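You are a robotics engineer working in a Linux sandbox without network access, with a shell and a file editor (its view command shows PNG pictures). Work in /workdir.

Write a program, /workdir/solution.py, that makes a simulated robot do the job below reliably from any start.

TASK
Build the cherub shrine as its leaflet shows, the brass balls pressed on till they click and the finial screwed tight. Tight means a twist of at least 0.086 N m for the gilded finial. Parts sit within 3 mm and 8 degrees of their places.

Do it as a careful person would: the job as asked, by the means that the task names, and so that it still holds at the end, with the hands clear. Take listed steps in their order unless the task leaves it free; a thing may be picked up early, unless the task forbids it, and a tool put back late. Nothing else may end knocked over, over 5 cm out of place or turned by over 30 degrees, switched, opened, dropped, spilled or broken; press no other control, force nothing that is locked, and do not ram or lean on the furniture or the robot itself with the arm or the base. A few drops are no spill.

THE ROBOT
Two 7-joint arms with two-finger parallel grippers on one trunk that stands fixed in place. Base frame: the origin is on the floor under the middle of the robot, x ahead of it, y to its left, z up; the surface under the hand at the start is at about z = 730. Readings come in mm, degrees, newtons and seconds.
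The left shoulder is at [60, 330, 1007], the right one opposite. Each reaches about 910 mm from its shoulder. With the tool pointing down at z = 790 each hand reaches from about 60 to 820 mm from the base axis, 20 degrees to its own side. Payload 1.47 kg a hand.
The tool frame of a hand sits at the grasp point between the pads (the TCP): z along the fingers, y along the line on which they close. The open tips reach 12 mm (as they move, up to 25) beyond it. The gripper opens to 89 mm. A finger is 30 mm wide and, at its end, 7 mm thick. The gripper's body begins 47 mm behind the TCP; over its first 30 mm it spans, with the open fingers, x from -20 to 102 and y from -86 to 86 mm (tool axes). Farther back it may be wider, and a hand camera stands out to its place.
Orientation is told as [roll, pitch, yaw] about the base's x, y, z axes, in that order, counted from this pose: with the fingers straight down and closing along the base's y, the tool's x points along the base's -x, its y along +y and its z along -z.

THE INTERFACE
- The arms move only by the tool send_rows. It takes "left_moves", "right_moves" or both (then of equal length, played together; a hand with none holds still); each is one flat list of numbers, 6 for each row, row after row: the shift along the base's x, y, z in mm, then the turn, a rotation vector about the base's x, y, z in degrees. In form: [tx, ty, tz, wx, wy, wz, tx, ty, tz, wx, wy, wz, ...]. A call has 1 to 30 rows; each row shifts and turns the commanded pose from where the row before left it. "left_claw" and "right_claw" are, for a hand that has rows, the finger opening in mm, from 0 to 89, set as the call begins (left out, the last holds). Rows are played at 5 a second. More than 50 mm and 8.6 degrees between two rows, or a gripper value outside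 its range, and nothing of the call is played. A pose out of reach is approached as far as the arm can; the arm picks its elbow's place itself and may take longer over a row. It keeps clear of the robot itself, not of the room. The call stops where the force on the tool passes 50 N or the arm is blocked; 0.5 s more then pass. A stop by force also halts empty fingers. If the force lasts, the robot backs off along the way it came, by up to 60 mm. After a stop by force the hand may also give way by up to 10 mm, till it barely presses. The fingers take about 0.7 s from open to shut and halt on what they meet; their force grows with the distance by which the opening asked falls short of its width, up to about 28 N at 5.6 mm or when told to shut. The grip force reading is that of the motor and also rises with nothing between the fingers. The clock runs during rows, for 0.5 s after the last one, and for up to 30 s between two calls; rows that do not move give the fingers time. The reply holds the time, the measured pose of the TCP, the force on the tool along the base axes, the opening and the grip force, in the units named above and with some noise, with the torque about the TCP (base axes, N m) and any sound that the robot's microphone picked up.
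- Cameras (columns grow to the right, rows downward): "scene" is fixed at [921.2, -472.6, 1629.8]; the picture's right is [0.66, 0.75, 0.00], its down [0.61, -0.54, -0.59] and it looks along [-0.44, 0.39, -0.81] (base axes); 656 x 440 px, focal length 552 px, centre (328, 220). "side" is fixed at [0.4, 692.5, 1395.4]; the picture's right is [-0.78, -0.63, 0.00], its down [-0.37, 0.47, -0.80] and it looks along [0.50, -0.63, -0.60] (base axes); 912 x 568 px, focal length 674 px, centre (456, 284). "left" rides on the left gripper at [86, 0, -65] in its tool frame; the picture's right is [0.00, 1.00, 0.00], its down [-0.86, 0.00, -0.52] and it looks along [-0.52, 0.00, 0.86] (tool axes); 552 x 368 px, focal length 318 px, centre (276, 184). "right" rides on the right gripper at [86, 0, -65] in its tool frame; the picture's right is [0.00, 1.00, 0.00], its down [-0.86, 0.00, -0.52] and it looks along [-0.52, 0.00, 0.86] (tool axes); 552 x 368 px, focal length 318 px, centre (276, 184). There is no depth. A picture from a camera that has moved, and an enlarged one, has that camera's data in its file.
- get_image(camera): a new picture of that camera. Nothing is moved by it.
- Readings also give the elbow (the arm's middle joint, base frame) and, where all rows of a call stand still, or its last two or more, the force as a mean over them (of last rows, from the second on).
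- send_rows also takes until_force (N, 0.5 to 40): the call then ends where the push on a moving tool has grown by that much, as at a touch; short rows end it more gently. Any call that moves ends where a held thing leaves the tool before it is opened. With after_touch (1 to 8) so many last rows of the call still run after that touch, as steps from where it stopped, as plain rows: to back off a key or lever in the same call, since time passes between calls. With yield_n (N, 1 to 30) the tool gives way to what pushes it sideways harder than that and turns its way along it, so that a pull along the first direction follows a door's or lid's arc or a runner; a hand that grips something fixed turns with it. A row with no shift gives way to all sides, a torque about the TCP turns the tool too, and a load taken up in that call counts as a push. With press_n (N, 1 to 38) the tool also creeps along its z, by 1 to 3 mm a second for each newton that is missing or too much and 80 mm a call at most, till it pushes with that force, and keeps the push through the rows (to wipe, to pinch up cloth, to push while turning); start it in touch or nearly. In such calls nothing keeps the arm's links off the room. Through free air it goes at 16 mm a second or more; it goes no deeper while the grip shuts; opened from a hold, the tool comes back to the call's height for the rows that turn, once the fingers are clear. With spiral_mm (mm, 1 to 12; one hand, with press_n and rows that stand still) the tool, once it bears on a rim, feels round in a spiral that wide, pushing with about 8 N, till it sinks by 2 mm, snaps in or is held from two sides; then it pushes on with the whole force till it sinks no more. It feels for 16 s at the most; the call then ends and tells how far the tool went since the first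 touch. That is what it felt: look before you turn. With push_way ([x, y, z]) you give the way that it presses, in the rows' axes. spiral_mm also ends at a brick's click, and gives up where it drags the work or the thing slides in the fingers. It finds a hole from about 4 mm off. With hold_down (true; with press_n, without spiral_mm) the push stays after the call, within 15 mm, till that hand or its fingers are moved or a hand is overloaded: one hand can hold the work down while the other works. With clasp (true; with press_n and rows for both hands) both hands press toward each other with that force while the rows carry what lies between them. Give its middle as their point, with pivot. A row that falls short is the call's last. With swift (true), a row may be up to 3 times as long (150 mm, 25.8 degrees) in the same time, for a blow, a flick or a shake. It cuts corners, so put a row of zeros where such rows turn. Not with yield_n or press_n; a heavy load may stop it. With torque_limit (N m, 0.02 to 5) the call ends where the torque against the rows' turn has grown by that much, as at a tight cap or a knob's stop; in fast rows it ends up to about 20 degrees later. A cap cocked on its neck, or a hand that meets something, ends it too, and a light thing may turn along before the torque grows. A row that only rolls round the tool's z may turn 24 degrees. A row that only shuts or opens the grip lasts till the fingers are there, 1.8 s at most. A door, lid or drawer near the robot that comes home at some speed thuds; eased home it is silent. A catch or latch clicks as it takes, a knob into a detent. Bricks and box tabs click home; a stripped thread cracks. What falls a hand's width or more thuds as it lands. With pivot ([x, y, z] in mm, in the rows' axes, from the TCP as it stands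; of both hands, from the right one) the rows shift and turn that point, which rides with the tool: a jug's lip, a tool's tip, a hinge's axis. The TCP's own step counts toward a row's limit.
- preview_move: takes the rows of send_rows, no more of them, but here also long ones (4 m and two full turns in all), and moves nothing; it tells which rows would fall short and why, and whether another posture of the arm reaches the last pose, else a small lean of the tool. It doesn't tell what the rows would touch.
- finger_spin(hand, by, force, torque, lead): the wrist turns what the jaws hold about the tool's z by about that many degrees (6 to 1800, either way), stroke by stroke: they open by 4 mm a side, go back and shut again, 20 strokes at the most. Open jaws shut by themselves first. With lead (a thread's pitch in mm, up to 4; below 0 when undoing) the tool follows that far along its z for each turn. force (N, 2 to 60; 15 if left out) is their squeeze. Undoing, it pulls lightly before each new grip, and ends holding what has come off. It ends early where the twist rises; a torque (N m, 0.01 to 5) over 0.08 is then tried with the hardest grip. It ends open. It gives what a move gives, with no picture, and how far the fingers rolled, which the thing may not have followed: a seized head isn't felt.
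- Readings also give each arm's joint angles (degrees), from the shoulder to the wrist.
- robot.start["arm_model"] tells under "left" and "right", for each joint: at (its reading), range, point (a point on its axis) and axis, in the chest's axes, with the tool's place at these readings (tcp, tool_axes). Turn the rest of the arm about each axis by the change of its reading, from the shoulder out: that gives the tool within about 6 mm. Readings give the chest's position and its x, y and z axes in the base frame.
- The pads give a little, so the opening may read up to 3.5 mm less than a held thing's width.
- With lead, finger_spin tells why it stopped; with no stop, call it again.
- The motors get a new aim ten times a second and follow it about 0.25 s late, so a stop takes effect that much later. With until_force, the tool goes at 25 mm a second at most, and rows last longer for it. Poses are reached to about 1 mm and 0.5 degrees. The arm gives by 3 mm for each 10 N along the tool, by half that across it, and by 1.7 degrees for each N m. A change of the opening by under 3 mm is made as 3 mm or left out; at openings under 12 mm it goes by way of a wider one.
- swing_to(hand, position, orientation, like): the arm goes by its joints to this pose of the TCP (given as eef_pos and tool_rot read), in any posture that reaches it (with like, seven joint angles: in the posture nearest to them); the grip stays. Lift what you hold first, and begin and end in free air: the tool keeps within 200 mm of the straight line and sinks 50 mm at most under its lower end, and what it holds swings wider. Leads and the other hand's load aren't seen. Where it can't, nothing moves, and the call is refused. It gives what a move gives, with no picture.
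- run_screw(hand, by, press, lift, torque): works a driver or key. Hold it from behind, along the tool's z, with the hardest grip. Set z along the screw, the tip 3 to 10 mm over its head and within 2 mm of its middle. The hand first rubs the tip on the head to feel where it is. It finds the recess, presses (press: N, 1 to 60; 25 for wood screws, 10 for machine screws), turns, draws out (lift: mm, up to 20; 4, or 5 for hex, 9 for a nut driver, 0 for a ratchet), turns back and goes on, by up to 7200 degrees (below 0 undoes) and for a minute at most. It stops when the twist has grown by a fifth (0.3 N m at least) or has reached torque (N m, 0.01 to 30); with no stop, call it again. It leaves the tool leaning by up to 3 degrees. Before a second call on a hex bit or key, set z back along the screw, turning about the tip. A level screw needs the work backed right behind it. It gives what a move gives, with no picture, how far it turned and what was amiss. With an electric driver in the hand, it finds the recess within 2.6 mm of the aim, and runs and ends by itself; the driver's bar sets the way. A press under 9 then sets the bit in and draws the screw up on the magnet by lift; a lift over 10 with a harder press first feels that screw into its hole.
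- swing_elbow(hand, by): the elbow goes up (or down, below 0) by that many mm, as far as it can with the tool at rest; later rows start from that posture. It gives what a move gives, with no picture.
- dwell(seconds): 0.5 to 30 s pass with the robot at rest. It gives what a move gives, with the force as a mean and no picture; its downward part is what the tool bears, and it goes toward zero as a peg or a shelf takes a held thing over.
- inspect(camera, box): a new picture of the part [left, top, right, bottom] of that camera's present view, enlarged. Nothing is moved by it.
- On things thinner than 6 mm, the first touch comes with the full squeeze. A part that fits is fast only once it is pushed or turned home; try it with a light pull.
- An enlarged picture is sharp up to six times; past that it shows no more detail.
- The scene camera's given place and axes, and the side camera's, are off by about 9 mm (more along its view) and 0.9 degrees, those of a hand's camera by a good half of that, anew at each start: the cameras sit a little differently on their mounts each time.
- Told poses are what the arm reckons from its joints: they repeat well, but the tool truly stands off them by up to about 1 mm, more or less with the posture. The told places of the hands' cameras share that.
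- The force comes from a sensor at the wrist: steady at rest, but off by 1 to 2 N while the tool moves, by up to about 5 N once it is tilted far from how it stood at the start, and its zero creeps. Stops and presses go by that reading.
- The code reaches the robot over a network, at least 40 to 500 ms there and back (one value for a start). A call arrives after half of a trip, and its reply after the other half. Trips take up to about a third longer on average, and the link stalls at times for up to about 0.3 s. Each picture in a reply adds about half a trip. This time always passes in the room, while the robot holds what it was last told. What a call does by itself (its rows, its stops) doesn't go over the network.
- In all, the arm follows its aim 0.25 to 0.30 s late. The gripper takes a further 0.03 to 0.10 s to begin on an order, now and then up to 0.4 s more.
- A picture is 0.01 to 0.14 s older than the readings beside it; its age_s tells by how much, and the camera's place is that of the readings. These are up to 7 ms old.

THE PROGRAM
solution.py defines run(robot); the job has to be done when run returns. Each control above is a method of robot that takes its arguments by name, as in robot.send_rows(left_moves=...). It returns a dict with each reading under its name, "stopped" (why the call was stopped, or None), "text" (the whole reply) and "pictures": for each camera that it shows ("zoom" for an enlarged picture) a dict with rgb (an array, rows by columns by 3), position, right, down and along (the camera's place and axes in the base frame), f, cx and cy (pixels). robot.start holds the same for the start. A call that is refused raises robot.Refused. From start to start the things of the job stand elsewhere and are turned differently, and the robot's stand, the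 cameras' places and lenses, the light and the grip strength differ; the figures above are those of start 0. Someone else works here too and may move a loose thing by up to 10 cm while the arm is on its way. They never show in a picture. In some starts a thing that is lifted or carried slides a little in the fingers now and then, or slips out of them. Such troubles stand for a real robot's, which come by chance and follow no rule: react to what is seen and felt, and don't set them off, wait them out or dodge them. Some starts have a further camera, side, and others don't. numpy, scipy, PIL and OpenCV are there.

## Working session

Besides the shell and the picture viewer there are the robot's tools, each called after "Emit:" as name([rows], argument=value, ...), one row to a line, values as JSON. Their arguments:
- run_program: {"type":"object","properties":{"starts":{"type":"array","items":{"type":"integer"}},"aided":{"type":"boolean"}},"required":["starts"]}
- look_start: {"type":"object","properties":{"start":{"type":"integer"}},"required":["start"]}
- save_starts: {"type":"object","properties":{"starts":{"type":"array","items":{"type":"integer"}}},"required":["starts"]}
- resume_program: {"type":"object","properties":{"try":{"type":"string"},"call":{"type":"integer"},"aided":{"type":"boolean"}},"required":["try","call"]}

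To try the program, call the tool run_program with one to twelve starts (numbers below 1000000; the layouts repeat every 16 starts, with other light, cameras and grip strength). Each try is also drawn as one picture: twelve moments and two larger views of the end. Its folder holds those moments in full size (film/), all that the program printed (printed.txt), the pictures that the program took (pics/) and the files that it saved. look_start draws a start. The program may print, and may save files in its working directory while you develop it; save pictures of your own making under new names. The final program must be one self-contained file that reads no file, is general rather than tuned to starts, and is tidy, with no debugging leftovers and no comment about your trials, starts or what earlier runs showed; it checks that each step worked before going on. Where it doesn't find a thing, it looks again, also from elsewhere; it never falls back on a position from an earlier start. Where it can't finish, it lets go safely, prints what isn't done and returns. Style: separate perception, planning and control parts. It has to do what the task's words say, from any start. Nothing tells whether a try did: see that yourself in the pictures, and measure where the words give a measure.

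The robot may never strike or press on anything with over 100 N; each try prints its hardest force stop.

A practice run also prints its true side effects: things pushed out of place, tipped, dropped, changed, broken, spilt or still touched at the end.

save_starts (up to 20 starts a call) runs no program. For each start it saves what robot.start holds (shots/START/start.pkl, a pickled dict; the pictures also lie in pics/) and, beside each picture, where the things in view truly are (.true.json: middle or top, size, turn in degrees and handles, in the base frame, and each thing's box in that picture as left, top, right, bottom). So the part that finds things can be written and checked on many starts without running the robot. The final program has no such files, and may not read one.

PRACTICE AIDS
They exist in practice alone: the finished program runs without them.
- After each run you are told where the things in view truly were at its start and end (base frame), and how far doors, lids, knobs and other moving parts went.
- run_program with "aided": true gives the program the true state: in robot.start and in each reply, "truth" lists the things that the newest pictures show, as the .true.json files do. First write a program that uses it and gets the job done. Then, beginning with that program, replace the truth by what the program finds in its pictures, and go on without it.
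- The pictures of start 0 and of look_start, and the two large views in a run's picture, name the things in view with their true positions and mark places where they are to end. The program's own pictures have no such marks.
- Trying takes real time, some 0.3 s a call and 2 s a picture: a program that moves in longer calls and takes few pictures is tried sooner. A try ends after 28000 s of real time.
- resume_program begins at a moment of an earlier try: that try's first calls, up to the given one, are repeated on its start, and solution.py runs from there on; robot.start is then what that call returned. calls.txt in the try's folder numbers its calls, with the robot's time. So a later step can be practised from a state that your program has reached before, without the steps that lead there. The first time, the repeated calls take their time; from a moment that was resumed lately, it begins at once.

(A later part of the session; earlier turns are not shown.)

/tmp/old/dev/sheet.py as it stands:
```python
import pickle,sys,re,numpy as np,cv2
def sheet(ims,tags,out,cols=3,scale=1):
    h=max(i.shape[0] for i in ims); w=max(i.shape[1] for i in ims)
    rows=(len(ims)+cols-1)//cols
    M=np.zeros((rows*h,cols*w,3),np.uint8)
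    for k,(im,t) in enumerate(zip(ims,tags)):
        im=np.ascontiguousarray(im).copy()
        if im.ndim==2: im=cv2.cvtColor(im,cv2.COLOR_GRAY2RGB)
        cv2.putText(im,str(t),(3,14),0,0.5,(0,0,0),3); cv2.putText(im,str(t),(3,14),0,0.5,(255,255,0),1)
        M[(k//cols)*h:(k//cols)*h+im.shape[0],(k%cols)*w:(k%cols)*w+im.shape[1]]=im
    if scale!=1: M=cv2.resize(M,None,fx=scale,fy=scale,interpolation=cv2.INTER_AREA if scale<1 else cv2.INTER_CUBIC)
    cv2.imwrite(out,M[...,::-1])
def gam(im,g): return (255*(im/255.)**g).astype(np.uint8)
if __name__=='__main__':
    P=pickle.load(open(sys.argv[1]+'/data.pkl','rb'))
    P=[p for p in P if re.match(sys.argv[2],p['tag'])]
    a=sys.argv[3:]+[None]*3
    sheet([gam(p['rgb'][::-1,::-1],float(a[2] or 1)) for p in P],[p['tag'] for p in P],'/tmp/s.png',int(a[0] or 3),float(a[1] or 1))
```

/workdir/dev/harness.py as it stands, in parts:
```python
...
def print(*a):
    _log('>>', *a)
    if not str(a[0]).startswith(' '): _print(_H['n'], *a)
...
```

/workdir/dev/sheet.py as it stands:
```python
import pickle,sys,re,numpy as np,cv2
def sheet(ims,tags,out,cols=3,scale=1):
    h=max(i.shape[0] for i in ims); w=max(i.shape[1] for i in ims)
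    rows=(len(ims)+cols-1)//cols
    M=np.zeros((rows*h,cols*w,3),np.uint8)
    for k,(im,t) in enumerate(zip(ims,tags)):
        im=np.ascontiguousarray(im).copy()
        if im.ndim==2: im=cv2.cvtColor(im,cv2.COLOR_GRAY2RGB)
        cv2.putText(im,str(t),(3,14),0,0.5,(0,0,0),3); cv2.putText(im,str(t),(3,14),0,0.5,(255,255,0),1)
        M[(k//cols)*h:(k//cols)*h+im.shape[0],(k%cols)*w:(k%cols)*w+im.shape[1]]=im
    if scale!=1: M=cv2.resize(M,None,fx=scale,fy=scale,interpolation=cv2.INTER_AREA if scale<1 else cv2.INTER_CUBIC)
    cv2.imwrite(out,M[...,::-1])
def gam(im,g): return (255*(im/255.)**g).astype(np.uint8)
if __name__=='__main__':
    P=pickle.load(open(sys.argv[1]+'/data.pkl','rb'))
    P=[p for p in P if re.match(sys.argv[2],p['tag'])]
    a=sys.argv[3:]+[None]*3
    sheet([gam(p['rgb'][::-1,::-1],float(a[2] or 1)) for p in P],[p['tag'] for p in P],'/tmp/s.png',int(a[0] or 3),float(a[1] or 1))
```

View /tmp/s1.png

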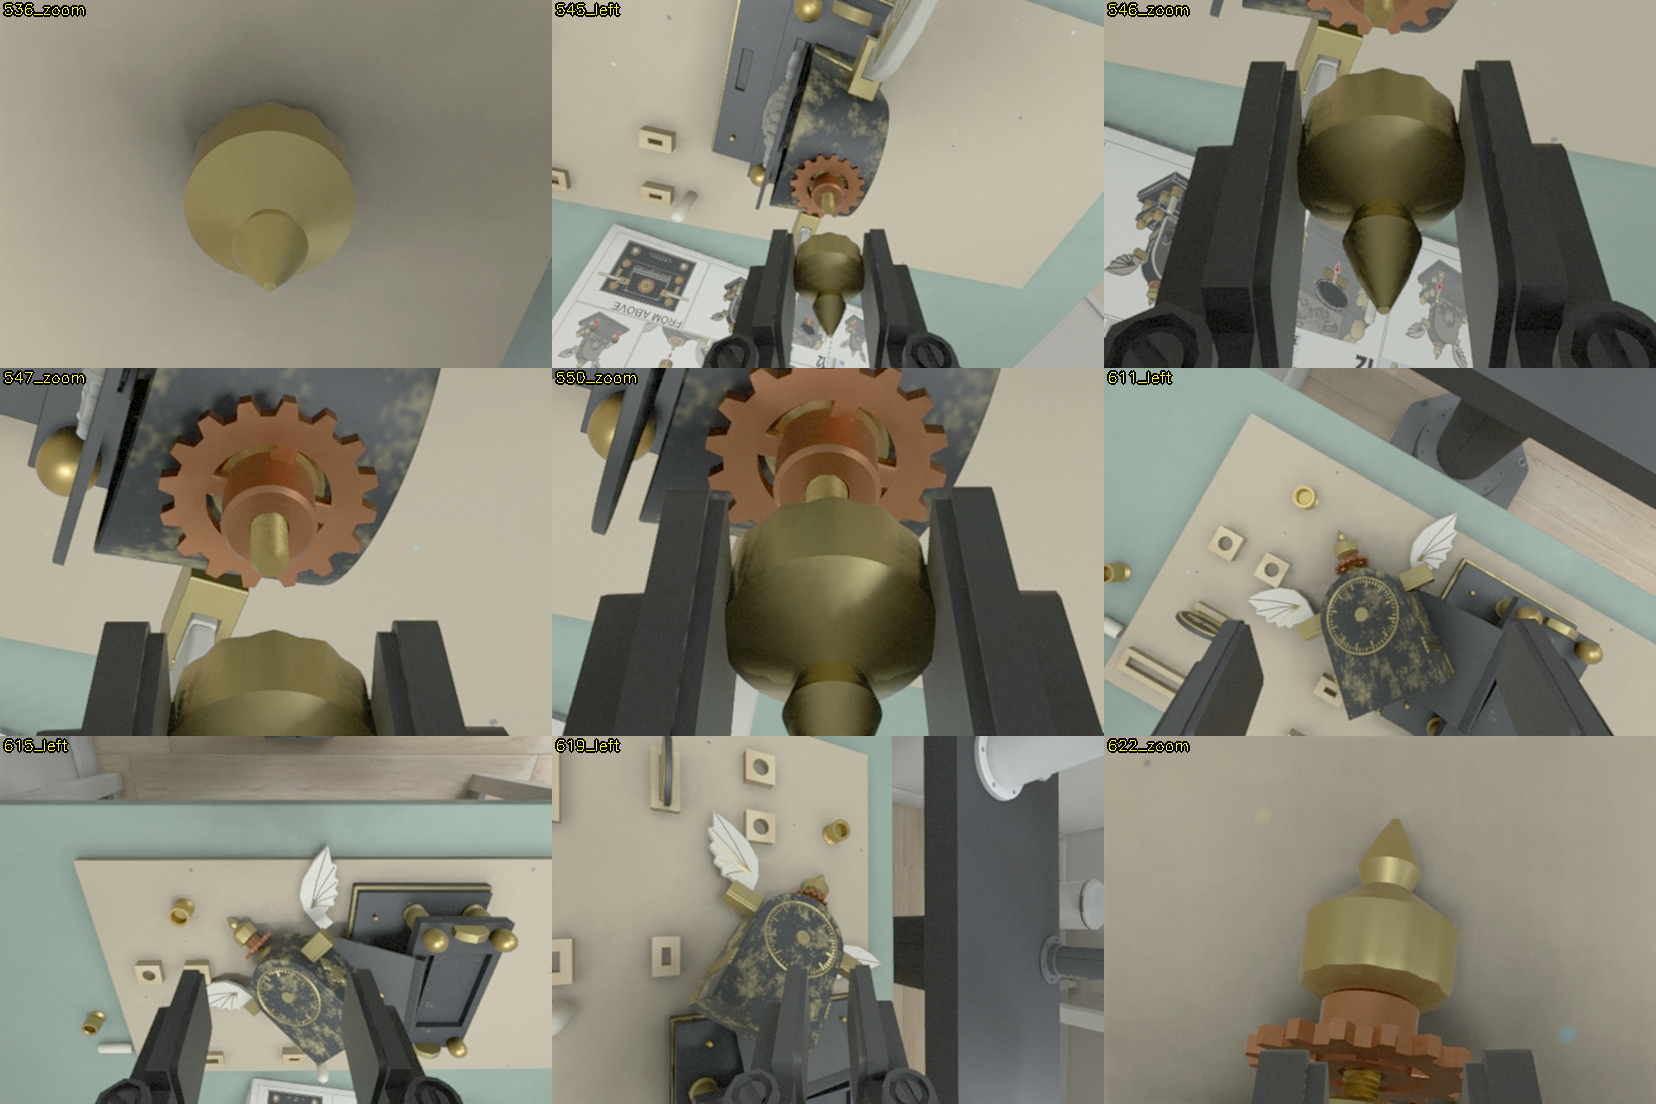

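```bash
cd /workdir; cd dev; cat > /tmp/x.py <<'E'
import cv2, numpy as np
from sheet import sheet,gam
d='/workdir/runs/062_start144/pics/'
n=['627_zoom','635_zoom','640_zoom','651_zoom','655_right','656_zoom','657_zoom','667_right','671_right']
sheet([gam(cv2.imread(d+f+'.png')[...,::-1],.55) for f in n],n,'/tmp/s1.png',3,1)
n=['563_left','564_zoom','565_zoom','571_zoom','588_zoom','592_left','593_zoom','594_zoom','600_zoom','616_zoom','620_left','622_zoom']
sheet([gam(cv2.imread(d+f+'.png')[...,::-1],.55) for f in n],n,'/tmp/s2.png',3,1)
E
python3 - < /tmp/x.py; cat lg.py | head -40; cat harness.py | head -120
```

```text
#!/usr/bin/env python3
# lg.py RUN [from to] [-g regex] : compact log view
import sys,re,glob
a=sys.argv[1:]; g=None; W=230
if '-g' in a: i=a.index('-g'); g=a[i+1]; del a[i:i+2]
if '-w' in a: i=a.index('-w'); W=int(a[i+1]); del a[i:i+2]
d=sorted(glob.glob('/workdir/runs/*'+a[0]) if '_' in a[0] else glob.glob('/workdir/runs/*_start'+a[0]))[-1]
lo,hi=(int(a[1]),int(a[2])) if len(a)>2 else (0,1e9); n=0
for l in open(d+'/log.txt'):
    m=re.match(r'(\d+) ',l)
    if m: n=int(m.group(1))
    if l.startswith('Traceback'): break
    if not lo<=n<=hi: continue
    if g and not re.search(g,l): continue
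    if not g and re.match(r'\d+ (\w (inspect|get_image)|t[\d/]+ \w dwell)',l): continue
    l=re.sub(r"(left|right) joints allow a turn about the tool's z of: \[.*?\] ?",'',l.rstrip())
    l=l.replace('send_rows','rows').replace('[0.0 0.0 0.0 0.0 0.0 0.0]','0').replace('-0.0 ','0 ').replace('-0.0]','0]')
    l=re.sub(r'(\d)\.0?(?=[ \]}])',r'\1',l); l=re.sub(r' +',' ',l)
    print(l[:W])

# ======================= development harness (not part of the final program) =======================
import pickle, time, os, traceback, functools, io
np.set_printoptions(precision=2, suppress=True, linewidth=200)
def _vec(T): return np.r_[T[:3,3], turn_between(np.eye(4), T)]
class _P(pickle.Pickler):
    def persistent_id(self, o):
        if isinstance(o, _Proxy): return 'ROBOT'
        return _IDS.get(id(o))
class _U(pickle.Unpickler):
    def persistent_load(self, k): return _H.get('robot') if k == 'ROBOT' else eval(k, globals())
def _dump(o, f):
    with open(f, 'wb') as h: _P(h).dump(o)
def _load(f): return _U(open(f, 'rb')).load()
_H = dict(n=0, k=0, t0=time.time())
_IDS = {}
for _n, _o in list(globals().items()):
    if isinstance(_o, (Kind, Shape)) or isinstance(_o, type) and _o.__module__ == Kind.__module__: _IDS[id(_o)] = _n
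    if isinstance(_o, Kind): _IDS[id(_o.shape)] = _n + '.shape'
for _n, _o in enumerate(STEPS): _IDS[id(_o)] = f'STEPS[{_n}]'
def _log(*a):
    with open('log.txt', 'a') as f: _print(*a, file=f)
import builtins; _print = builtins.print
def print(*a):
    _log('>>', *a)
    if not str(a[0]).startswith(' '): _print(_H['n'], *a)
def _track(r):
    for t in r.get('truth') or []:
        if 'centre' not in t: continue
        known = _H.setdefault('seen', {}).setdefault(t['name'], []); m = np.array(t['centre'])
        if all(length(m - k) > 8 for k in known):
            known.append(m); _log('  TRUE', t['name'], m, t.get('yaw'), t.get('tilt'), len(known))
    _H['truth'] = r.get('truth')
class _Proxy:
    def __init__(s, r): _track(r.start); s.r = r; s.start = r.start; s.Refused = r.Refused
    def __getattr__(s, name):
        def f(**k):
            side = k.get('hand') or k.get('camera') or ('left' if 'left_moves' in k else 'right' if 'right_moves' in k else _H.get('side', 'left')); _H['side'] = side
            d = {a.replace(side + '_', ''): (f"{len(v)//6}x{np.reshape(v, (-1, 6)).sum(0).round(1).tolist()}" if a.endswith('moves') else np.round(v, 1).tolist() if not isinstance(v, (str, bool)) else v) for a, v in k.items() if a not in ('like', 'hand', 'camera')}
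            _H['n'] += 1
            try: r = getattr(s.r, name)(**k)
            except s.Refused as e: _log(_H['n'], name, d, 'REFUSED', e); raise
            if side + '_eef_pos' in r:
                extra = ' '.join(l for l in r['text'].split('\n') if not l.startswith(('time_s', 'left_', 'right_', 'chest', 'left joints', 'right joints'))).replace('the force on the tool changed by as much as was asked', 'TOUCH').split('; the commanded pose')[0]
                g = lambda n: str(r.get(side + '_' + n)).replace(', ', ' ')
                _log(_H['n'], 't%.0f/%.0f' % (r['time_s'], time.time() - _H['t0']), side[0], name, '' if name in ('dwell', 'swing_to') else str(d).replace("'", '').replace(', ', ' '), '->', g('eef_pos'), g('tool_rot'), 'F' + g('force'), 'g' + g('finger_gap'), 'T' + g('wrist_torque') if r.get('stopped') or 'press_n' in k else '', extra)
                _H['t'] = r['time_s']
            else: _log(_H['n'], side[0], name, d)
            if name in ('get_image', 'inspect'): _track(r)
            return r
        return f
def _draw(view, body, hiders, size=(400, 300)):
    im = (255 * (view.rgb / 255.) ** .7).astype(np.uint8)
    uv = view.project(body.corners); lo, hi = np.clip([uv.min(0), uv.max(0)], 0, im.shape[1::-1])
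    k = min(np.array(size) / (hi - lo + 30)); o = np.array(size) / 2 - k * (lo + hi) / 2
    im = cv2.warpAffine(im, np.c_[k * np.eye(2), o], size, flags=cv2.INTER_CUBIC)
    t = Trace(body, view, hiders, 500); t.search(body.pose, .25)
    for u, q in zip(np.round(view.project(t.origins) * k + o).astype(int), t.support(body.pose)):
        if 0 <= u[0] < size[0] and 0 <= u[1] < size[1]: im[u[1], u[0]] = (0, 90, 255) if q > .4 else (255, 0, 0)
    return im
def _note(tag, body, result, views, hiders, args):
    _H['k'] += 1; os.makedirs('fits', exist_ok=True); name = f"fits/{_H['n']:04d}_{_H['k']:03d}_{tag}_{body.kind.name.split()[-1]}"
    d = np.r_[transform(result.pose, body.shape.middle) - body.middle, turn_between(body.pose, result.pose)]
    _log('  FIT', name[5:], 'sup %.2f ext %.0f' % (result.support, result.extent), 'moved', d.round(2))
    if views: cv2.imwrite(name + '.png', _draw(views[-1], Body(body.shape, result.pose), hiders)[..., ::-1])
    _dump(args, name + '.pkl')
_fit, _recognise = fit, recognise
import sys as _sys
def fit(body, views, slack, reach, hiders=(), **k):
    r = _fit(body, views, slack, reach, hiders, **k); who = _sys._getframe(1).f_code.co_name
    if 'robot' in _H and who != 'fitted' and not _H.get('quiet') and hasattr(body, 'kind'): _note(who, body, r, views, hiders, (body, views, slack, reach, hiders, k, r))
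    return r
def recognise(guesses, views, hiders, reach):
    t, r = _recognise(guesses, views, hiders, reach); who = _sys._getframe(1).f_code.co_name
    if 'robot' in _H and who != 'find': _note(who, guesses[0], r, views, hiders, (guesses, views, hiders, reach))
    return t, r
def _wrap(cls, name, before=None, after=None):
    f = getattr(cls, name)
    @functools.wraps(f)
    def g(*a, **k):
        if 'robot' not in _H: return f(*a, **k)
        if before: before(*a, **k)
        t = time.process_time(); r = f(*a, **k)
        if after: after(r, time.process_time() - t, *a, **k)
        return r
    setattr(cls, name, g)
def _ck(tag):
    def f(*a, **k):
        os.makedirs('ck', exist_ok=True); _dump(a, f"ck/{_H['n']:04d}_{tag}.pkl"); _log('CK', _H['n'], tag, *[x.kind.name for x in a if isinstance(x, Step)])
    return f
def _desc(t): return f"{t.kind.name} {t.middle.round().astype(int).tolist()} up{t.pose[2,2]:.1f} s{t.support:.2f}"
for _n in ('do', 'seat', 'insert', 'insert_by_corner', 'screw_on', 'recover', 'check_seat'): _wrap(Builder, _n, _ck(_n))
_wrap(Scene, 'take_stock', _ck('stock'), lambda r, t, s, v, c, rad: _log('STOCK %.1fs' % t, {k.name: n for k, n in s.surplus().items() if n}, '; '.join(_desc(x) for x in s.shrine[:1] + s.loose if length((x.middle - c)[:2]) < rad)))
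_wrap(Builder, 'pick', lambda b, h, m: _log('MOVE', m.arm.side, _desc(m.thing), '->', m.goal.middle.round(), 'cost %.1f' % m.cost, 'w', m.grasp.width, 'lean', angle_between(m.pick[:3, 2], -UP).round(), angle_between(m.place[:3, 2], -UP).round()))
_wrap(Builder, 'peck', None, lambda r, t, b, h, home, *a, **k: _log('>> peck', h.held.kind.name, 'IN' if r < ENTERED[h.held.kind] else 'rim', np.r_[h.way_to(home)[:2], -r, h.way_to(home)[3:]].round(2)))
_find_fallen = find_fallen
def find_fallen(kind, views, scene, centre, radius, least, hints=()):
    _H['quiet'] = 1; t = _find_fallen(kind, views, scene, centre, radius, least, hints); _H['quiet'] = 0
    if 'robot' in _H:
        _ck('fallen')(kind, views, scene, centre, radius, least, hints); _log('>> fallen r%d' % radius, t and _desc(t))
        if t: _note('fallen', t, Fit(t.pose, t.support, 0), views, scene.hiders(), None)
    return t
_run = run
def run(robot):
    _H['robot'] = robot = _Proxy(robot); t0 = time.time()
    try: (_resume if '_resume' in globals() else _run)(robot)
    except Exception: _print(_H['n'], traceback.format_exc()[-700:]); _log(traceback.format_exc())
    _print('calls', _H['n'], 'robot s', _H.get('t'), 'real %.0f cpu %.0f' % (time.time() - t0, time.process_time()))
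```

View /tmp/s1.png

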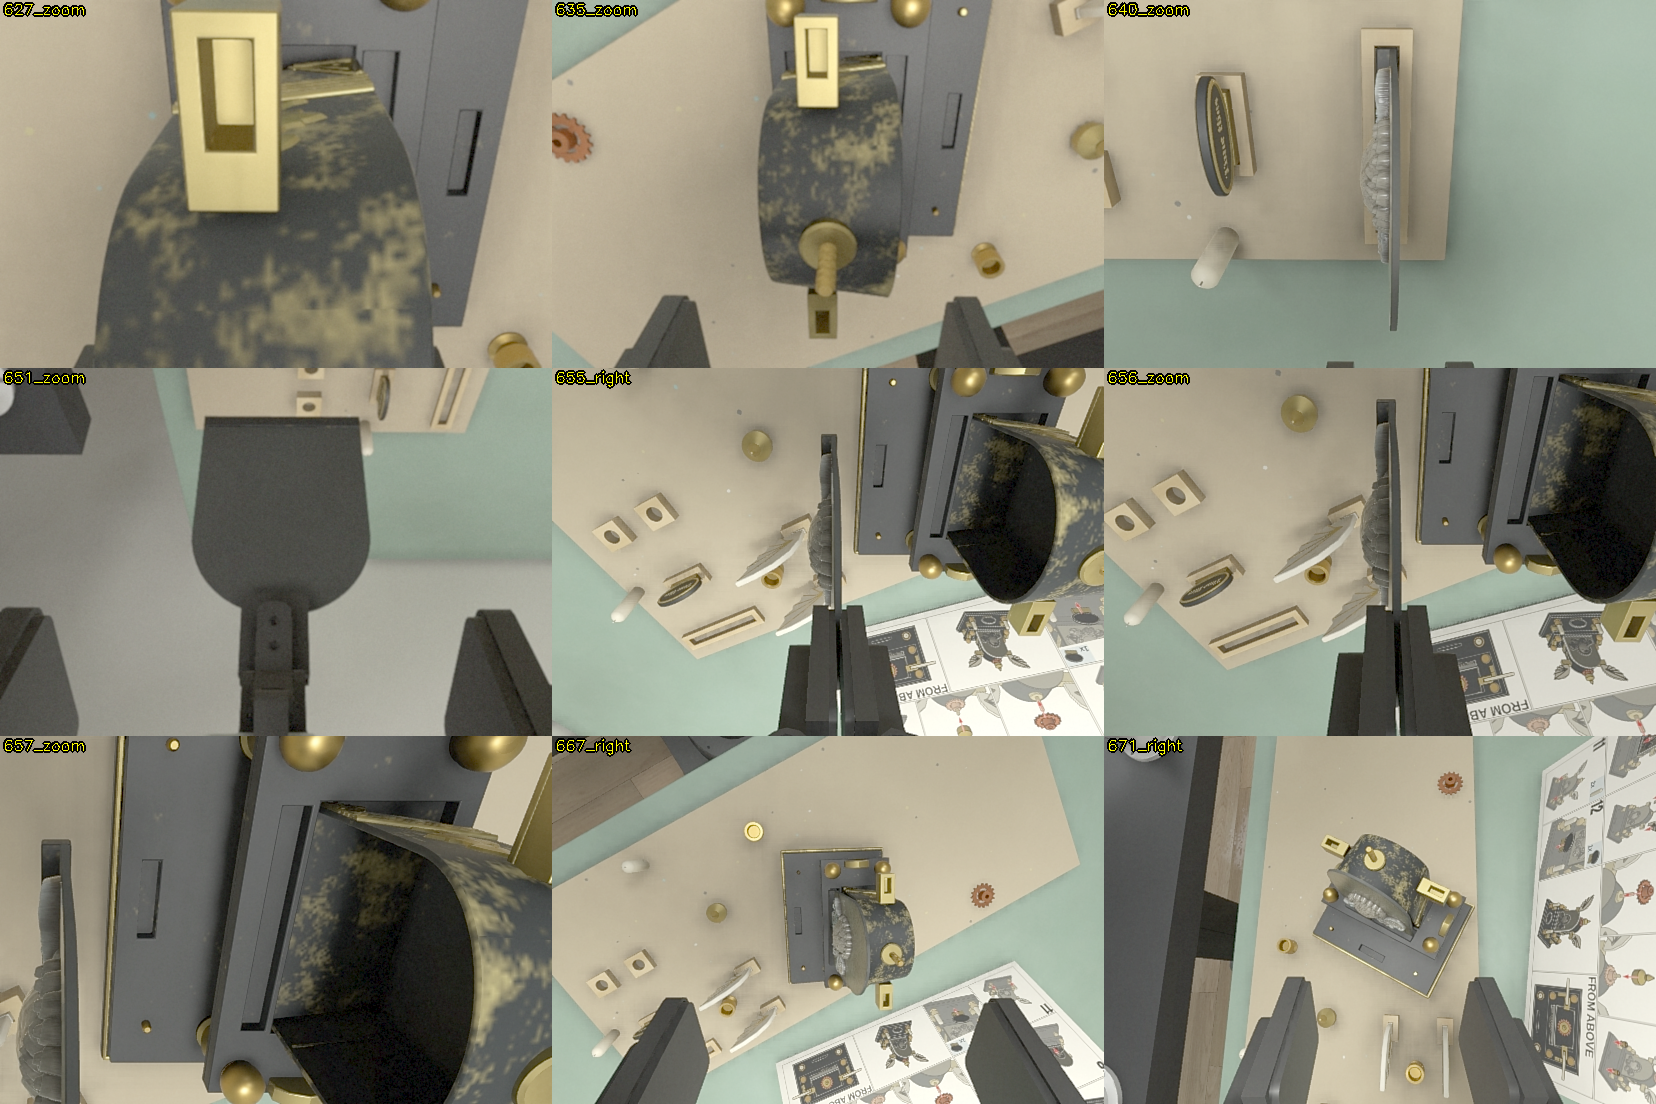

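View /tmp/s2.png

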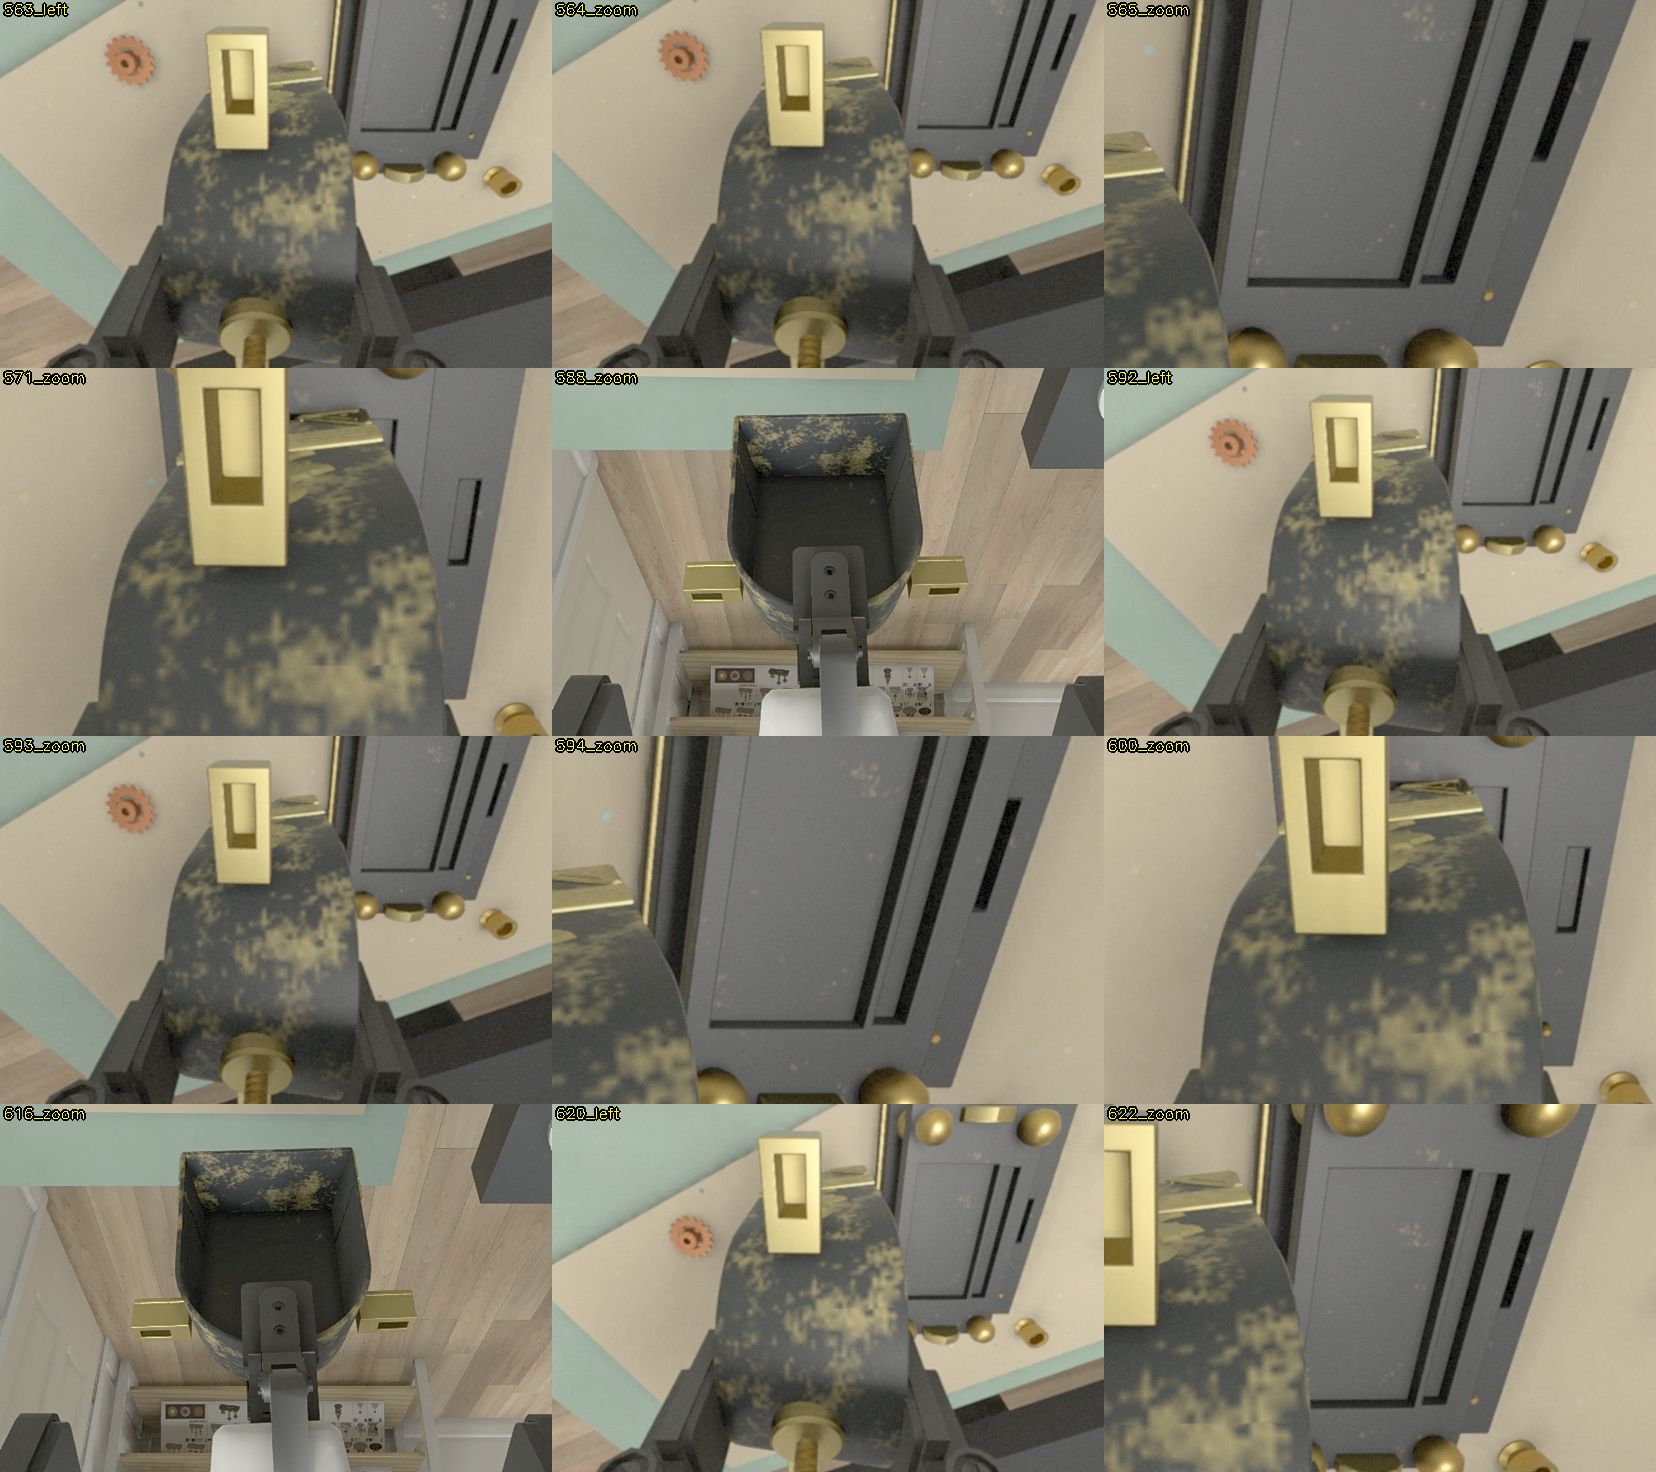

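```bash
cd /workdir/dev; cat > /tmp/x.py <<'E'
import cv2, numpy as np, glob, os
from sheet import sheet,gam
d='/workdir/runs/062_start144/pics/'
fs=sorted((os.path.basename(f)[:-4] for f in glob.glob(d+'*.png')),key=lambda f:int(f.split('_')[0]))
n=[f for f in fs if 675<=int(f.split('_')[0])<=800][:15]
print(n)
sheet([gam(cv2.imread(d+f+'.png')[...,::-1],.55) for f in n],n,'/tmp/s1.png',3,1)
E
python3 - < /tmp/x.py; sed -n '640,700p' /workdir/runs/062_start144/calls.txt | tr '\n' ';'; cat /workdir/src/75_look.py; cat /workdir/src/40_scene.py
```

```text
['675_right', '680_right', '684_right', '690_left', '695_left', '699_left', '703_left', '706_zoom', '709_zoom', '714_zoom', '718_left', '722_left', '726_left', '730_zoom', '733_zoom']
640 1020.5 s swing_to;641 1021.6 s dwell;642 1024.0 s send_rows;643 1024.1 s get_image;644 1026.0 s swing_to;645 1027.0 s dwell;646 1028.4 s send_rows;647 1028.5 s get_image;648 1030.7 s swing_to;649 1031.8 s dwell;650 1034.0 s send_rows;651 1034.0 s get_image;652 1036.5 s swing_to;653 1037.5 s dwell;654 1037.6 s inspect;655 1040.4 s swing_to;656 1041.5 s dwell;657 1041.5 s inspect;658 1044.0 s swing_to;659 1046.2 s swing_to;660 1047.4 s swing_to;661 1048.5 s dwell;662 1048.6 s inspect;663 1059.8 s swing_to;664 1060.9 s dwell;665 1062.5 s send_rows;666 1062.5 s get_image;667 1064.3 s swing_to;668 1065.4 s dwell;669 1066.8 s send_rows;670 1066.8 s get_image;671 1069.2 s swing_to;672 1070.2 s dwell;673 1071.7 s send_rows;674 1071.7 s get_image;675 1083.4 s swing_to;676 1084.4 s dwell;677 1084.5 s inspect;678 1086.9 s swing_to;679 1088.0 s dwell;680 1088.0 s inspect;681 1090.0 s swing_to;682 1092.6 s swing_to;683 1093.7 s dwell;684 1093.7 s inspect;685 1101.7 s swing_to;686 1102.7 s dwell;687 1105.1 s send_rows;688 1105.2 s get_image;689 1106.5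 s swing_to;690 1107.6 s dwell;691 1109.0 s send_rows;692 1109.1 s get_image;693 1110.9 s swing_to;694 1112.0 s dwell;695 1113.4 s send_rows;696 1113.5 s get_image;697 1123.6 s swing_to;698 1124.9 s dwell;699 1125.0 s inspect;700 1127.0 s swing_to;# ---------------------------------------------------------------------------
# Control: getting about and looking for things
# ---------------------------------------------------------------------------

QUARTERS = [(left, top, left + 288, top + 192) for top in (0, 176) for left in (0, 264)]
ROUND_THE_BOARD = [(-110, 120), (-110, 360), (130, 360), (110, 120),
                   (110, -120), (110, -330), (-110, -330), (-110, -120)]
ROUND_THE_TABLE = [(0, -240), (-100, -480), (130, -480), (200, -220), (0, 0), (-150, 0),
                   (200, 0), (200, 240), (0, 240), (0, 420)]
SURVEY_DISTANCES = (400, 330, 470)


class Workplace:
    """The two hands and what they know of the scene. One hand works at a time while the other rests.

    `studied` are the parts that have been seen from close by, and `strayed` are the kinds
    of which a part may lie anyhow.
    """

    def __init__(self, robot):
        link = Link(robot)
        self.hands = {hand.arm: hand for hand in (Hand(link, "left"), Hand(link, "right"))}
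        self.scene, self.vain_hunts, self.studied, self.strayed = None, 0, set(), set()

    def obstacles(self, hand):
        """What is in a hand's way. While a large part is missing, that could stand anywhere."""
        unknown = [Body(HEADROOM, self.scene.board.pose)] if self.missing(LARGE) else []
        return self.scene.bodies() + unknown + robot_bodies(hand.arm, self.hands)

    def other(self, hand):
        return next(other for other in self.hands.values() if other is not hand)

    def travel(self, hand, goal):
        """Swings a hand to a pose by a way through free air."""
        other, bodies = self.other(hand), self.obstacles(hand)
        if not other.resting:
            bodies += [other.arm.body(other.reading("joint angles")), *([other.part] if other.held else [])]
        poses = route(hand.arm, hand.reading("joint angles"), goal, load_balls(hand.gap, hand.held), bodies)
        if poses is None:
            hand.arm.shun(goal)
            raise NoWay(f"the {hand.side} arm has no clear way")
        for pose in poses:
            hand.swing(pose)

    def park(self, hand):
        if not hand.resting:
            self.travel(hand, hand.arm.rest)

    def go(self, hand, goal):
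        """Sends the other hand to rest, and this one to a pose."""
        self.park(self.other(hand))
        if length(hand.way_to(goal)) > 2:
            self.travel(hand, goal)
            hand.settle()

    def get_ready(self):
        """Calibrates the cameras on the fingers and finds the bench."""
        ahead, down = [], []
        for hand in self.hands.values():
            hand.swing(shift(400, 170 * hand.arm.outward, 1180) @ DOWN @ turn(y=-40))
        for hand in self.hands.values():
            shots = []
            for gap, box in ((60, (96, 128, 456, 368)), (25, (141, 188, 411, 368))):
                hand.set_gap(gap)
                shots.append((hand.view(box), hand.gap))
            hand.mount = camera_mount(shots)
            ahead.append(hand.view())
        for x, y, z in ((330, 170, 1180), (380, 260, 1230), (300, 120, 1250)):
            for hand in self.hands.values():
                hand.slide(shift(x, y * hand.arm.outward, z) @ DOWN, claw=15)
                hand.settle()
                down.append(hand.view())
                hand.cast = down[-1].cast = colour_cast(down[-1])
            self.scene = find_bench(down, ahead)
            if self.scene:
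                return
        raise Setback("the board and the leaflet aren't in sight")

    def look_at(self, point, distance, earlier=(), apart=0):
        """Points a free hand's camera at a point, from further off if need be, and gives that hand or None."""
        free = [hand for hand in self.hands.values() if not hand.held]
        for further in (0, 60, 130):
            options = [viewpoint(hand.arm, hand.reading("joint angles"), point, distance + further,
                                 self.obstacles(hand), earlier, apart) for hand in free]
            hand, (cost, tool) = min(zip(free, options), key=lambda pair: pair[1][0] + 3 * pair[0].resting)
            if np.isfinite(cost):
                self.go(hand, tool)
                return hand
        return None

    def look_round(self, point, distance, detail=None):
        """Views of a point from three sides. Those of a `detail` are enlarged and further apart."""
        views = []
        for gap in (85, 50, 15):
            if hand := self.look_at(point, distance, [view.eye for view in views], 60 if detail else 30):
                hand.set_gap(15 if detail else gap)  # So the fingers don't always hide the same places.
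                views.append(hand.close_up(detail.corners) if detail else hand.view())
        return views

    def study(self, thing):
        """Makes sure how a loose part lies. If it isn't there, it is forgotten."""
        views = self.look_round(thing.middle, 150 + 1.5 * thing.shape.radius, thing)
        self.scene.loose.remove(thing)
        if seen := self.scene.identify(thing, views, least=0.46 - 0.06 * self.vain_hunts):
            seen.keep_front(thing)
            self.scene.loose.append(seen)
            self.studied.add(seen)
        return seen

    def show(self, hand):
        """The other hand's view of the part in a hand, told in the holder's frame."""
        other = self.other(hand)
        holding, looking = showing(hand.arm, hand.reading("joint angles"), hand.held)
        self.go(hand, holding)
        other.set_gap(70)
        self.travel(other, looking)
        other.settle()
        view = other.close_up(np.r_[hand.part.corners, [transform(hand.tool, -20 * UP)]])
        return view.from_tool(inverse(hand.tool) @ view.pose)

    def survey(self, stations, distance):
        """Takes stock from views of the given places on the bench."""
        views = []
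        for station in stations:
            if hand := self.look_at(transform(self.scene.board.pose, (*station, 0)), distance):
                views += map(hand.view, QUARTERS)
        for view in views:
            view.doubt = 0.6
        self.scene.take_stock(views, self.scene.board.middle, 800)

    def search(self, thing, radius):
        """Forgets a thing and looks closely at what lies round its place."""
        scene = self.scene
        if thing in scene.loose:
            scene.loose.remove(thing)
        centre, known = np.r_[thing.middle[:2], LEVELS[1] + 0.5 * thing.shape.radius], list(scene.loose)
        views = self.look_round(centre, 170 + 0.8 * radius + 1.5 * thing.shape.radius)
        scene.follow_board(views, centre)
        scene.take_stock(views, centre, radius)
        for found in [part for part in scene.loose if part.kind in self.strayed and part not in known]:
            self.study(found)
        for kind in self.missing(self.strayed):
            if found := find_fallen(kind, views, scene, centre, radius, least=0.1):
                scene.loose.append(found)
                self.study(found)
        for found in scene.loose:
            found.keep_front(thing)

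    def surplus(self):
        return self.scene.surplus([hand.held for hand in self.hands.values() if hand.held])

    def missing(self, kinds):
        surplus = self.surplus()
        return [kind for kind in kinds if surplus[kind] < 0]

    def review(self):
        """While parts are missing, looks closely at what may have been mistaken or passed over."""
        visited = []
        while -self.surplus() and len(visited) < 7:
            surplus = self.surplus()
            colours = {kind.colour for kind in -surplus}
            large = self.missing(LARGE)
            suspects = [thing for thing in self.scene.loose
                        if thing.support < (0.7 if surplus[thing.kind] > 0 else 0.36)]
            suspects.sort(key=lambda thing: thing.support)
            suspects[2:2] = [doubt for doubt in self.scene.doubts
                             if doubt.kind.colour in colours or large and doubt.kind in LARGE][:3]
            suspects = [thing for thing in suspects if all(length(thing.middle - place) > 25 for place in visited)]
            if not suspects:
                break
            visited.append(suspects[0].middle)
            self.search(suspects[0], 50)

    def find_again(self, thing):
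        """Finds a thing that has been moved or dropped."""
        if thing.kind is not PLINTH:
            self.strayed.add(thing.kind)
            self.search(thing, 170)
            self.review()
        elif not any(self.scene.find_shrine(self.look_round(thing.middle, distance)) for distance in (400, 480)):
            raise Setback("the shrine is nowhere to be seen", thing)

    def hunt(self, kind):
        """Goes over the table till a part of a kind is known."""
        def is_known():
            return any(thing.kind is kind for thing in (*self.scene.loose, *self.scene.shrine[:1]))

        for stations in (ROUND_THE_BOARD, ROUND_THE_TABLE):
            self.survey(stations, SURVEY_DISTANCES[self.vain_hunts])
            self.review()
            if not -self.surplus():
                break
        for station in ROUND_THE_TABLE:
            if not is_known() and kind is not PLINTH:
                self.strayed.add(kind)
                self.search(Thing(kind.shape, self.scene.board.pose @ shift(*station), kind), 170)
        if not is_known():
            self.vain_hunts += 1
            raise Setback(f"no {kind.name} is to be seen")
        self.vain_hunts = 0
# ---------------------------------------------------------------------------
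# Perception: what stands where
# ---------------------------------------------------------------------------

LEVELS = (TABLE_HEIGHT, TABLE_HEIGHT + BOARD_THICKNESS)


def camera_mount(shots):
    """Where a hand's camera truly sits on it, from pictures of its fingers at known gaps."""
    poses, weights = [], []
    for view, gap in shots:
        body = jaws(gap)
        for reach in (5, 2, 0.4):
            result = fit(body, [view.from_tool(CAMERA)], [3, 3, 3, 0.6, 0.6, 0.6], reach, count=700)
            body.pose = result.pose
        poses.append(np.r_[result.pose[:3, 3], turn_between(np.eye(4), result.pose)])
        weights.append(result.support ** 4)
    mean = np.average(poses, 0, weights)
    return inverse(shift(*mean[:3]) @ turn(*mean[3:])) @ CAMERA


def find_bench(down, ahead):
    """The scene with its board and its leaflet, from views down and ahead; None if they don't show both."""
    carving = Carving(down, [], (100, -800), (1300, 800), 8)
    boards = proposals(carving, BOARD, LEVELS[:1], lambda points: points[:, 0] < 900, range(-20, 21, 4))
    for board in find(boards, down, [], 8, most=1):
        def behind(points):
            return (abs(transform(inverse(board.pose), points)[:, :2] - (300, 0)) < (110, 300)).all(1)

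        leaflets = proposals(carving, LEAFLET, LEVELS[:1], behind, range(-120, -59, 4), least=0.15)
        for leaflet in find(leaflets, down + ahead, [], 6, most=1):
            return Scene(board, leaflet)
    return None


def edge_on(held):
    """Whether a part is flat and held by its faces, so that the hand's own camera sees just its edge."""
    return held.kind in FLAT and abs(held.pose[1, 1]) > 0.9


def fit_held(held, view, gap, across, along=0.06):
    """A part's pose between the fingers, from the hand's own view in the tool's frame.

    It may have slid by about so much `across` the fingers and `along` them. If it is seen
    edge-on, only its lean can be told, and a ball's outline tells nothing of its turn.
    """
    reach = max(across, along)
    lean = 2.5 if held.kind is CASE or held.kind is DECK and gap < 40 else 0.3
    roll = 3 if held.kind is MEDALLION else lean  # Its oval rim can roll on the pads.
    slack = [across, 0.3, along, roll, 0.3 if held.kind is BALL else reach, lean]
    if edge_on(held):
        slack = [0, 0.3, 0, lean, 0, 0]
    return fit(held, [view], slack, reach, pivot=pad_middle(gap), count=400)


def fit_slid(held, view, gap, anyhow):
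    """The pose of a part that may have slid in the fingers.

    One camera hardly tells a slide across them from one along them. The second is the likelier
    for all but small shifts, unless the part is suspected to have slid `anyhow`.
    """
    best, wide = (fit_held(held, view, gap, across) for across in (1, 5))
    if wide.support > best.support + 0.02:
        best = wide
    along, pad = fit_held(held, view, gap, 0.06, 6), pad_middle(gap)
    shifted = length(transform(best.pose @ inverse(held.pose), pad) - pad) > 1.3
    if along.support > best.support + (-0.05 if shifted else 0.15):
        best = along
    free = fit_held(held.at(best.pose), view, gap, 4, 4)
    return free if free.support > best.support + (0.04 if anyhow else 0.25) else best


def fit_face(held, view, gap):
    """A flat part's pose between the fingers, from a view of its face that shows them too."""
    def fit_jaws(pose, reach):
        return fit(replace(jaws(gap), pose=pose), [view], [1.5, 1.5, 1.5, 0.3, 0.3, 0.3], reach, [held], count=700)

    rough = fit_jaws(np.eye(4), 3).pose  # A finger's shadow may have been taken for its tip.
    hand = best_borne(fit_jaws(shift(z=slide) @ rough, 0.8) for slide in (-3, 0, 3))
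    view = view.from_tool(inverse(hand.pose) @ view.pose, fingers(gap))
    return best_borne(
        fit(held.at(shift(z=slide) @ held.pose), [view], [6, 0, 6, 0, 8, 0], reach, pivot=pad_middle(gap))
        for slide, reach in ((0, 2), (0, 6), (0, 12), (8, 5), (16, 5)))


class Scene:
    """The bench, the loose parts, and the shrine: its plinth and the parts seated so far.

    `doubts` are places where something was seen but not recognised.
    """

    def __init__(self, board, leaflet):
        self.board, self.leaflet = board, leaflet
        self.table, self.stands, self.wall = (Body(shape, board.pose) for shape in (TABLE, STANDS, WALL))
        self.loose, self.shrine, self.doubts = [], [], []

    @property
    def footing(self):
        """The board and all that is under it."""
        return Body(FOOTING, self.board.pose)

    def bodies(self, without=()):
        bodies = (self.table, self.board, self.stands, self.wall, self.leaflet, *self.shrine, *self.loose)
        return [body for body in bodies if body not in without]

    def hiders(self, without=()):
        """The bodies that can hide things from a camera."""
        return self.bodies((self.table, self.wall, *without))

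    def room(self, tool, balls, further=()):
        """How near balls that ride on the tool come to the scene's bodies and any further ones."""
        return clearance(carried_balls(tool[None], balls), [*self.bodies(), *further], 25)[0]

    def seat(self, step, like=None):
        """The step's part as it is to sit on the shrine; a round one is turned `like` a given part."""
        host = step.host if step.host < len(self.shrine) else 0
        pose = self.shrine[host].pose @ inverse(STEPS[host].seat) @ step.seat
        if like and step.kind.round:
            pose = pose @ turn(z=yaw_of(like.pose) - yaw_of(pose))
        return Thing(step.kind.shape, pose, step.kind)

    def target(self, step):
        """The step's part as it is to be let go."""
        seat = self.seat(step)
        return seat.at(shift(z=step.drop) @ seat.pose)

    def sunk(self, thing):
        """How far a part has to be lifted before it is free to move sideways."""
        seats = [self.seat(step) for step in STEPS[len(self.shrine):] if step.kind is thing.kind]
        at_seat = any(length((seat.middle - thing.middle)[:2]) < 10 for seat in seats)
        return thing.kind.engagement if at_seat else STAND_DEPTH

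    def inset(self, points):
        """How far points are within the board's outline."""
        return (BOARD.shape.high - abs(transform(inverse(self.board.pose), points)))[..., :2].min(-1)

    def at_the_brink(self):
        """The round parts that lie on the board where they might roll off it."""
        return [thing for thing in self.loose if thing.kind.round and not thing.upright
                and thing.middle[2] > LEVELS[1] + 5 and self.inset(thing.middle) < 15]

    def surplus(self, held=()):
        """For each kind, how many more of it are known than the steps to come need."""
        counts = Counter(thing.kind for thing in (*self.loose, *held))
        counts.subtract(step.kind for step in STEPS[len(self.shrine):])
        return counts

    def move_host(self, host, pose):
        """Gives a part of the shrine a new pose and takes along what it carries."""
        motion = pose @ inverse(self.shrine[host].pose)
        self.shrine = [part.at(motion @ part.pose) if host in (0, number, STEPS[number].host) else part
                       for number, part in enumerate(self.shrine)]

    def follow_host(self, host, views, reaches):
        """Fits a part of the shrine anew and tells whether it is there."""
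        thing = self.shrine[host]
        best = best_borne(fit(thing, views, [reach, reach, 0, 0, 0, reach / 2], reach, self.hiders([thing]), count=500)
                          for reach in reaches)
        if best.support > 0.3:
            self.move_host(host, best.pose)
        return best.support > 0.3

    def follow_board(self, views, point):
        """If the board has been pushed near a point, gives it its new pose and takes along what is on it."""
        bench = [self.board, self.stands]
        result = fit(Body(joined(bench), np.eye(4)), views, [8, 8, 0, 0, 0, 1.5], 8, self.hiders(bench), count=500)
        if result.support > 0.5 and length(transform(result.pose, point) - point) > 3.5:
            for body in bench + [part for part in (*self.shrine, *self.loose) if self.inset(part.middle) > 0]:
                body.pose = result.pose @ body.pose

    def glance_at(self, seat, view):
        """A part as it sits, if one view leaves no doubt that it is in its seat."""
        result = fit(seat, [view], [1, 1, 0, 0, 0, 1], 1.5, self.hiders())
        part = seat.at(result.pose)
        return part if result.support > 0.45 and length(part.middle - seat.middle) < 2 else None

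    def examine(self, seat, views):
        """A part as views from several sides show it, in its seat or stuck above it."""
        hiders, engagement = self.hiders(), seat.kind.engagement
        home, *stuck = (fit(seat.at(shift(z=share * engagement) @ seat.pose), views, [reach] * 6, reach, hiders)
                        for share, reach in ((0, 1.5), (0, 4), (0.5, 4), (1, 4)))
        stuck = [result for result in stuck if seat.at(result.pose).middle[2] > seat.middle[2] - 1]
        best = max([home, *stuck], key=lambda result: result.support + 0.08 * (result is home))
        return replace(seat, pose=best.pose, support=best.support)

    def find_shrine(self, views):
        """Finds the shrine again after it has been moved and tells whether that worked."""
        plinth = self.shrine[0]
        whole = Kind("shrine", "gilded", joined([part.at(inverse(plinth.pose) @ part.pose) for part in self.shrine]))
        carving = Carving(views, [self.leaflet, *self.loose], plinth.middle[:2] - 260, plinth.middle[:2] + 260, 4)
        proposed = proposals(carving, whole, LEVELS[1:], lambda points: length(points - plinth.middle) < 150,
                             yaw_of(plinth.pose) + np.arange(-48, 49, 6), least=0.2)
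        proposed.append((0.4, Thing(whole.shape, plinth.pose, whole)))
        found = find(proposed, views, self.hiders(self.shrine), 5, most=1)
        if found:
            self.move_host(0, found[0].pose)
        return bool(found)

    def at_rest(self, thing):
        """A freely fitted part, levelled if it nearly lies level, and brought into touch with the scene."""
        for rest in {STANDING, UPENDED, *thing.kind.rests}:
            top = turn(*rest)[2, :3]
            if thing.kind.round:
                top[:2] = length(top[:2]) * unit(thing.pose[2, :2])
            righting = turn_onto(thing.pose[:3, :3] @ top, UP)
            if length(righting) < min(np.degrees(2 / thing.shape.radius), 5):
                thing = thing.at(turned(thing.pose, righting, thing.middle))
        marks = thing.marks

        def misfit(lift):
            gaps = np.array([body.distance(marks + lift * UP, 10).min() for body in self.bodies()])
            return max(gaps.min(), 0) - gaps[gaps < 0].sum() + 0.5 * abs(lift)

        return thing.at(shift(z=min(np.arange(-3, 3.1, 0.25), key=misfit)) @ thing.pose)

    def identify(self, thing, views, least):
        """A roughly known part as close views from several sides show it; None if they give it too little support."""
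        seen = find_fallen(thing.kind, views, self, thing.middle, 20, least=0.2, hints=[thing])
        if thing.kind in (BALL, CANDLE):
            seen, _ = recognise((seen if seen and seen.support > 0.2 else thing).look_alikes(), views, self.hiders(), 3)
        return seen if seen and seen.support > least else None

    def is_gone(self, thing, views):
        """Whether the views show a thing's place, but not the thing."""
        hiders = self.hiders([thing])
        _, result = recognise([thing], best_views(thing, views, hiders, 3), hiders, 2)
        return result.extent > 4 * thing.shape.radius and result.support < 0.22

    def take_stock(self, views, centre, radius):
        """Within a radius of a point: forgets the loose parts that are gone and finds those not yet known."""
        def within(points):
            return length((points - centre)[..., :2]) < radius

        def allowed(points):
            return (within(points) & (distance_to(floors, points - 2 * UP) < 4) & (self.wall.distance(points) > 40)
                    & (distance_to(self.hiders([self.stands]), points + 4 * UP) > -2.5))

        self.loose = [thing for thing in self.loose if not (within(thing.middle) and self.is_gone(thing, views))]
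        self.doubts = [doubt for doubt in self.doubts if not within(doubt.middle)]
        for kind, pose in IN_STANDS:
            guess = Thing(kind.shape, self.board.pose @ pose, kind)
            if within(guess.middle) and self.surplus()[kind] < 0 and not any(map(guess.is_like, self.loose)):
                self.loose += find([(0.38, guess)], views, self.hiders(), 4)
        floors = [self.table, self.board, *[part for part in (*self.shrine, *self.loose) if part.kind in FLOORS]]
        levels = LEVELS + tuple(part.pose[2, 3] + height for part in floors[2:] for height in FLOORS[part.kind])
        low, high = self.table.bounds
        low, high = np.maximum(low - 80, centre - radius - 120)[:2], np.minimum(high + 80, centre + radius + 120)[:2]
        for kinds, cell, turns in ((LARGE, 4, 10), (SMALL, 2, 20)):
            surplus = self.surplus()
            kinds = [kind for kind in kinds if surplus[kind] < 0 or kind.colour == "brass" and kind in surplus]
            carving = Carving(views, [self.leaflet, *self.shrine, *self.loose], low, high, cell)
            proposed = []
            for kind in kinds:  # The colour of the dark medallion tells nothing on a dark floor.
                heights = LEVELS if kind is MEDALLION else levels
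                proposed += proposals(carving, kind, heights, allowed, range(0, 360, turns))
            self.loose += find(proposed, views, self.hiders(), 1.25 * cell, rejected=self.doubts)
        self.doubts = [doubt for doubt in self.doubts if self.table.distance(doubt.middle[None] - 200 * UP)[0] < -40]
        plinths = [thing for thing in self.loose if thing.kind is PLINTH]
        if plinths:
            self.shrine = [best_borne(plinths)]
            self.loose = [thing for thing in self.loose if thing not in plinths]
```

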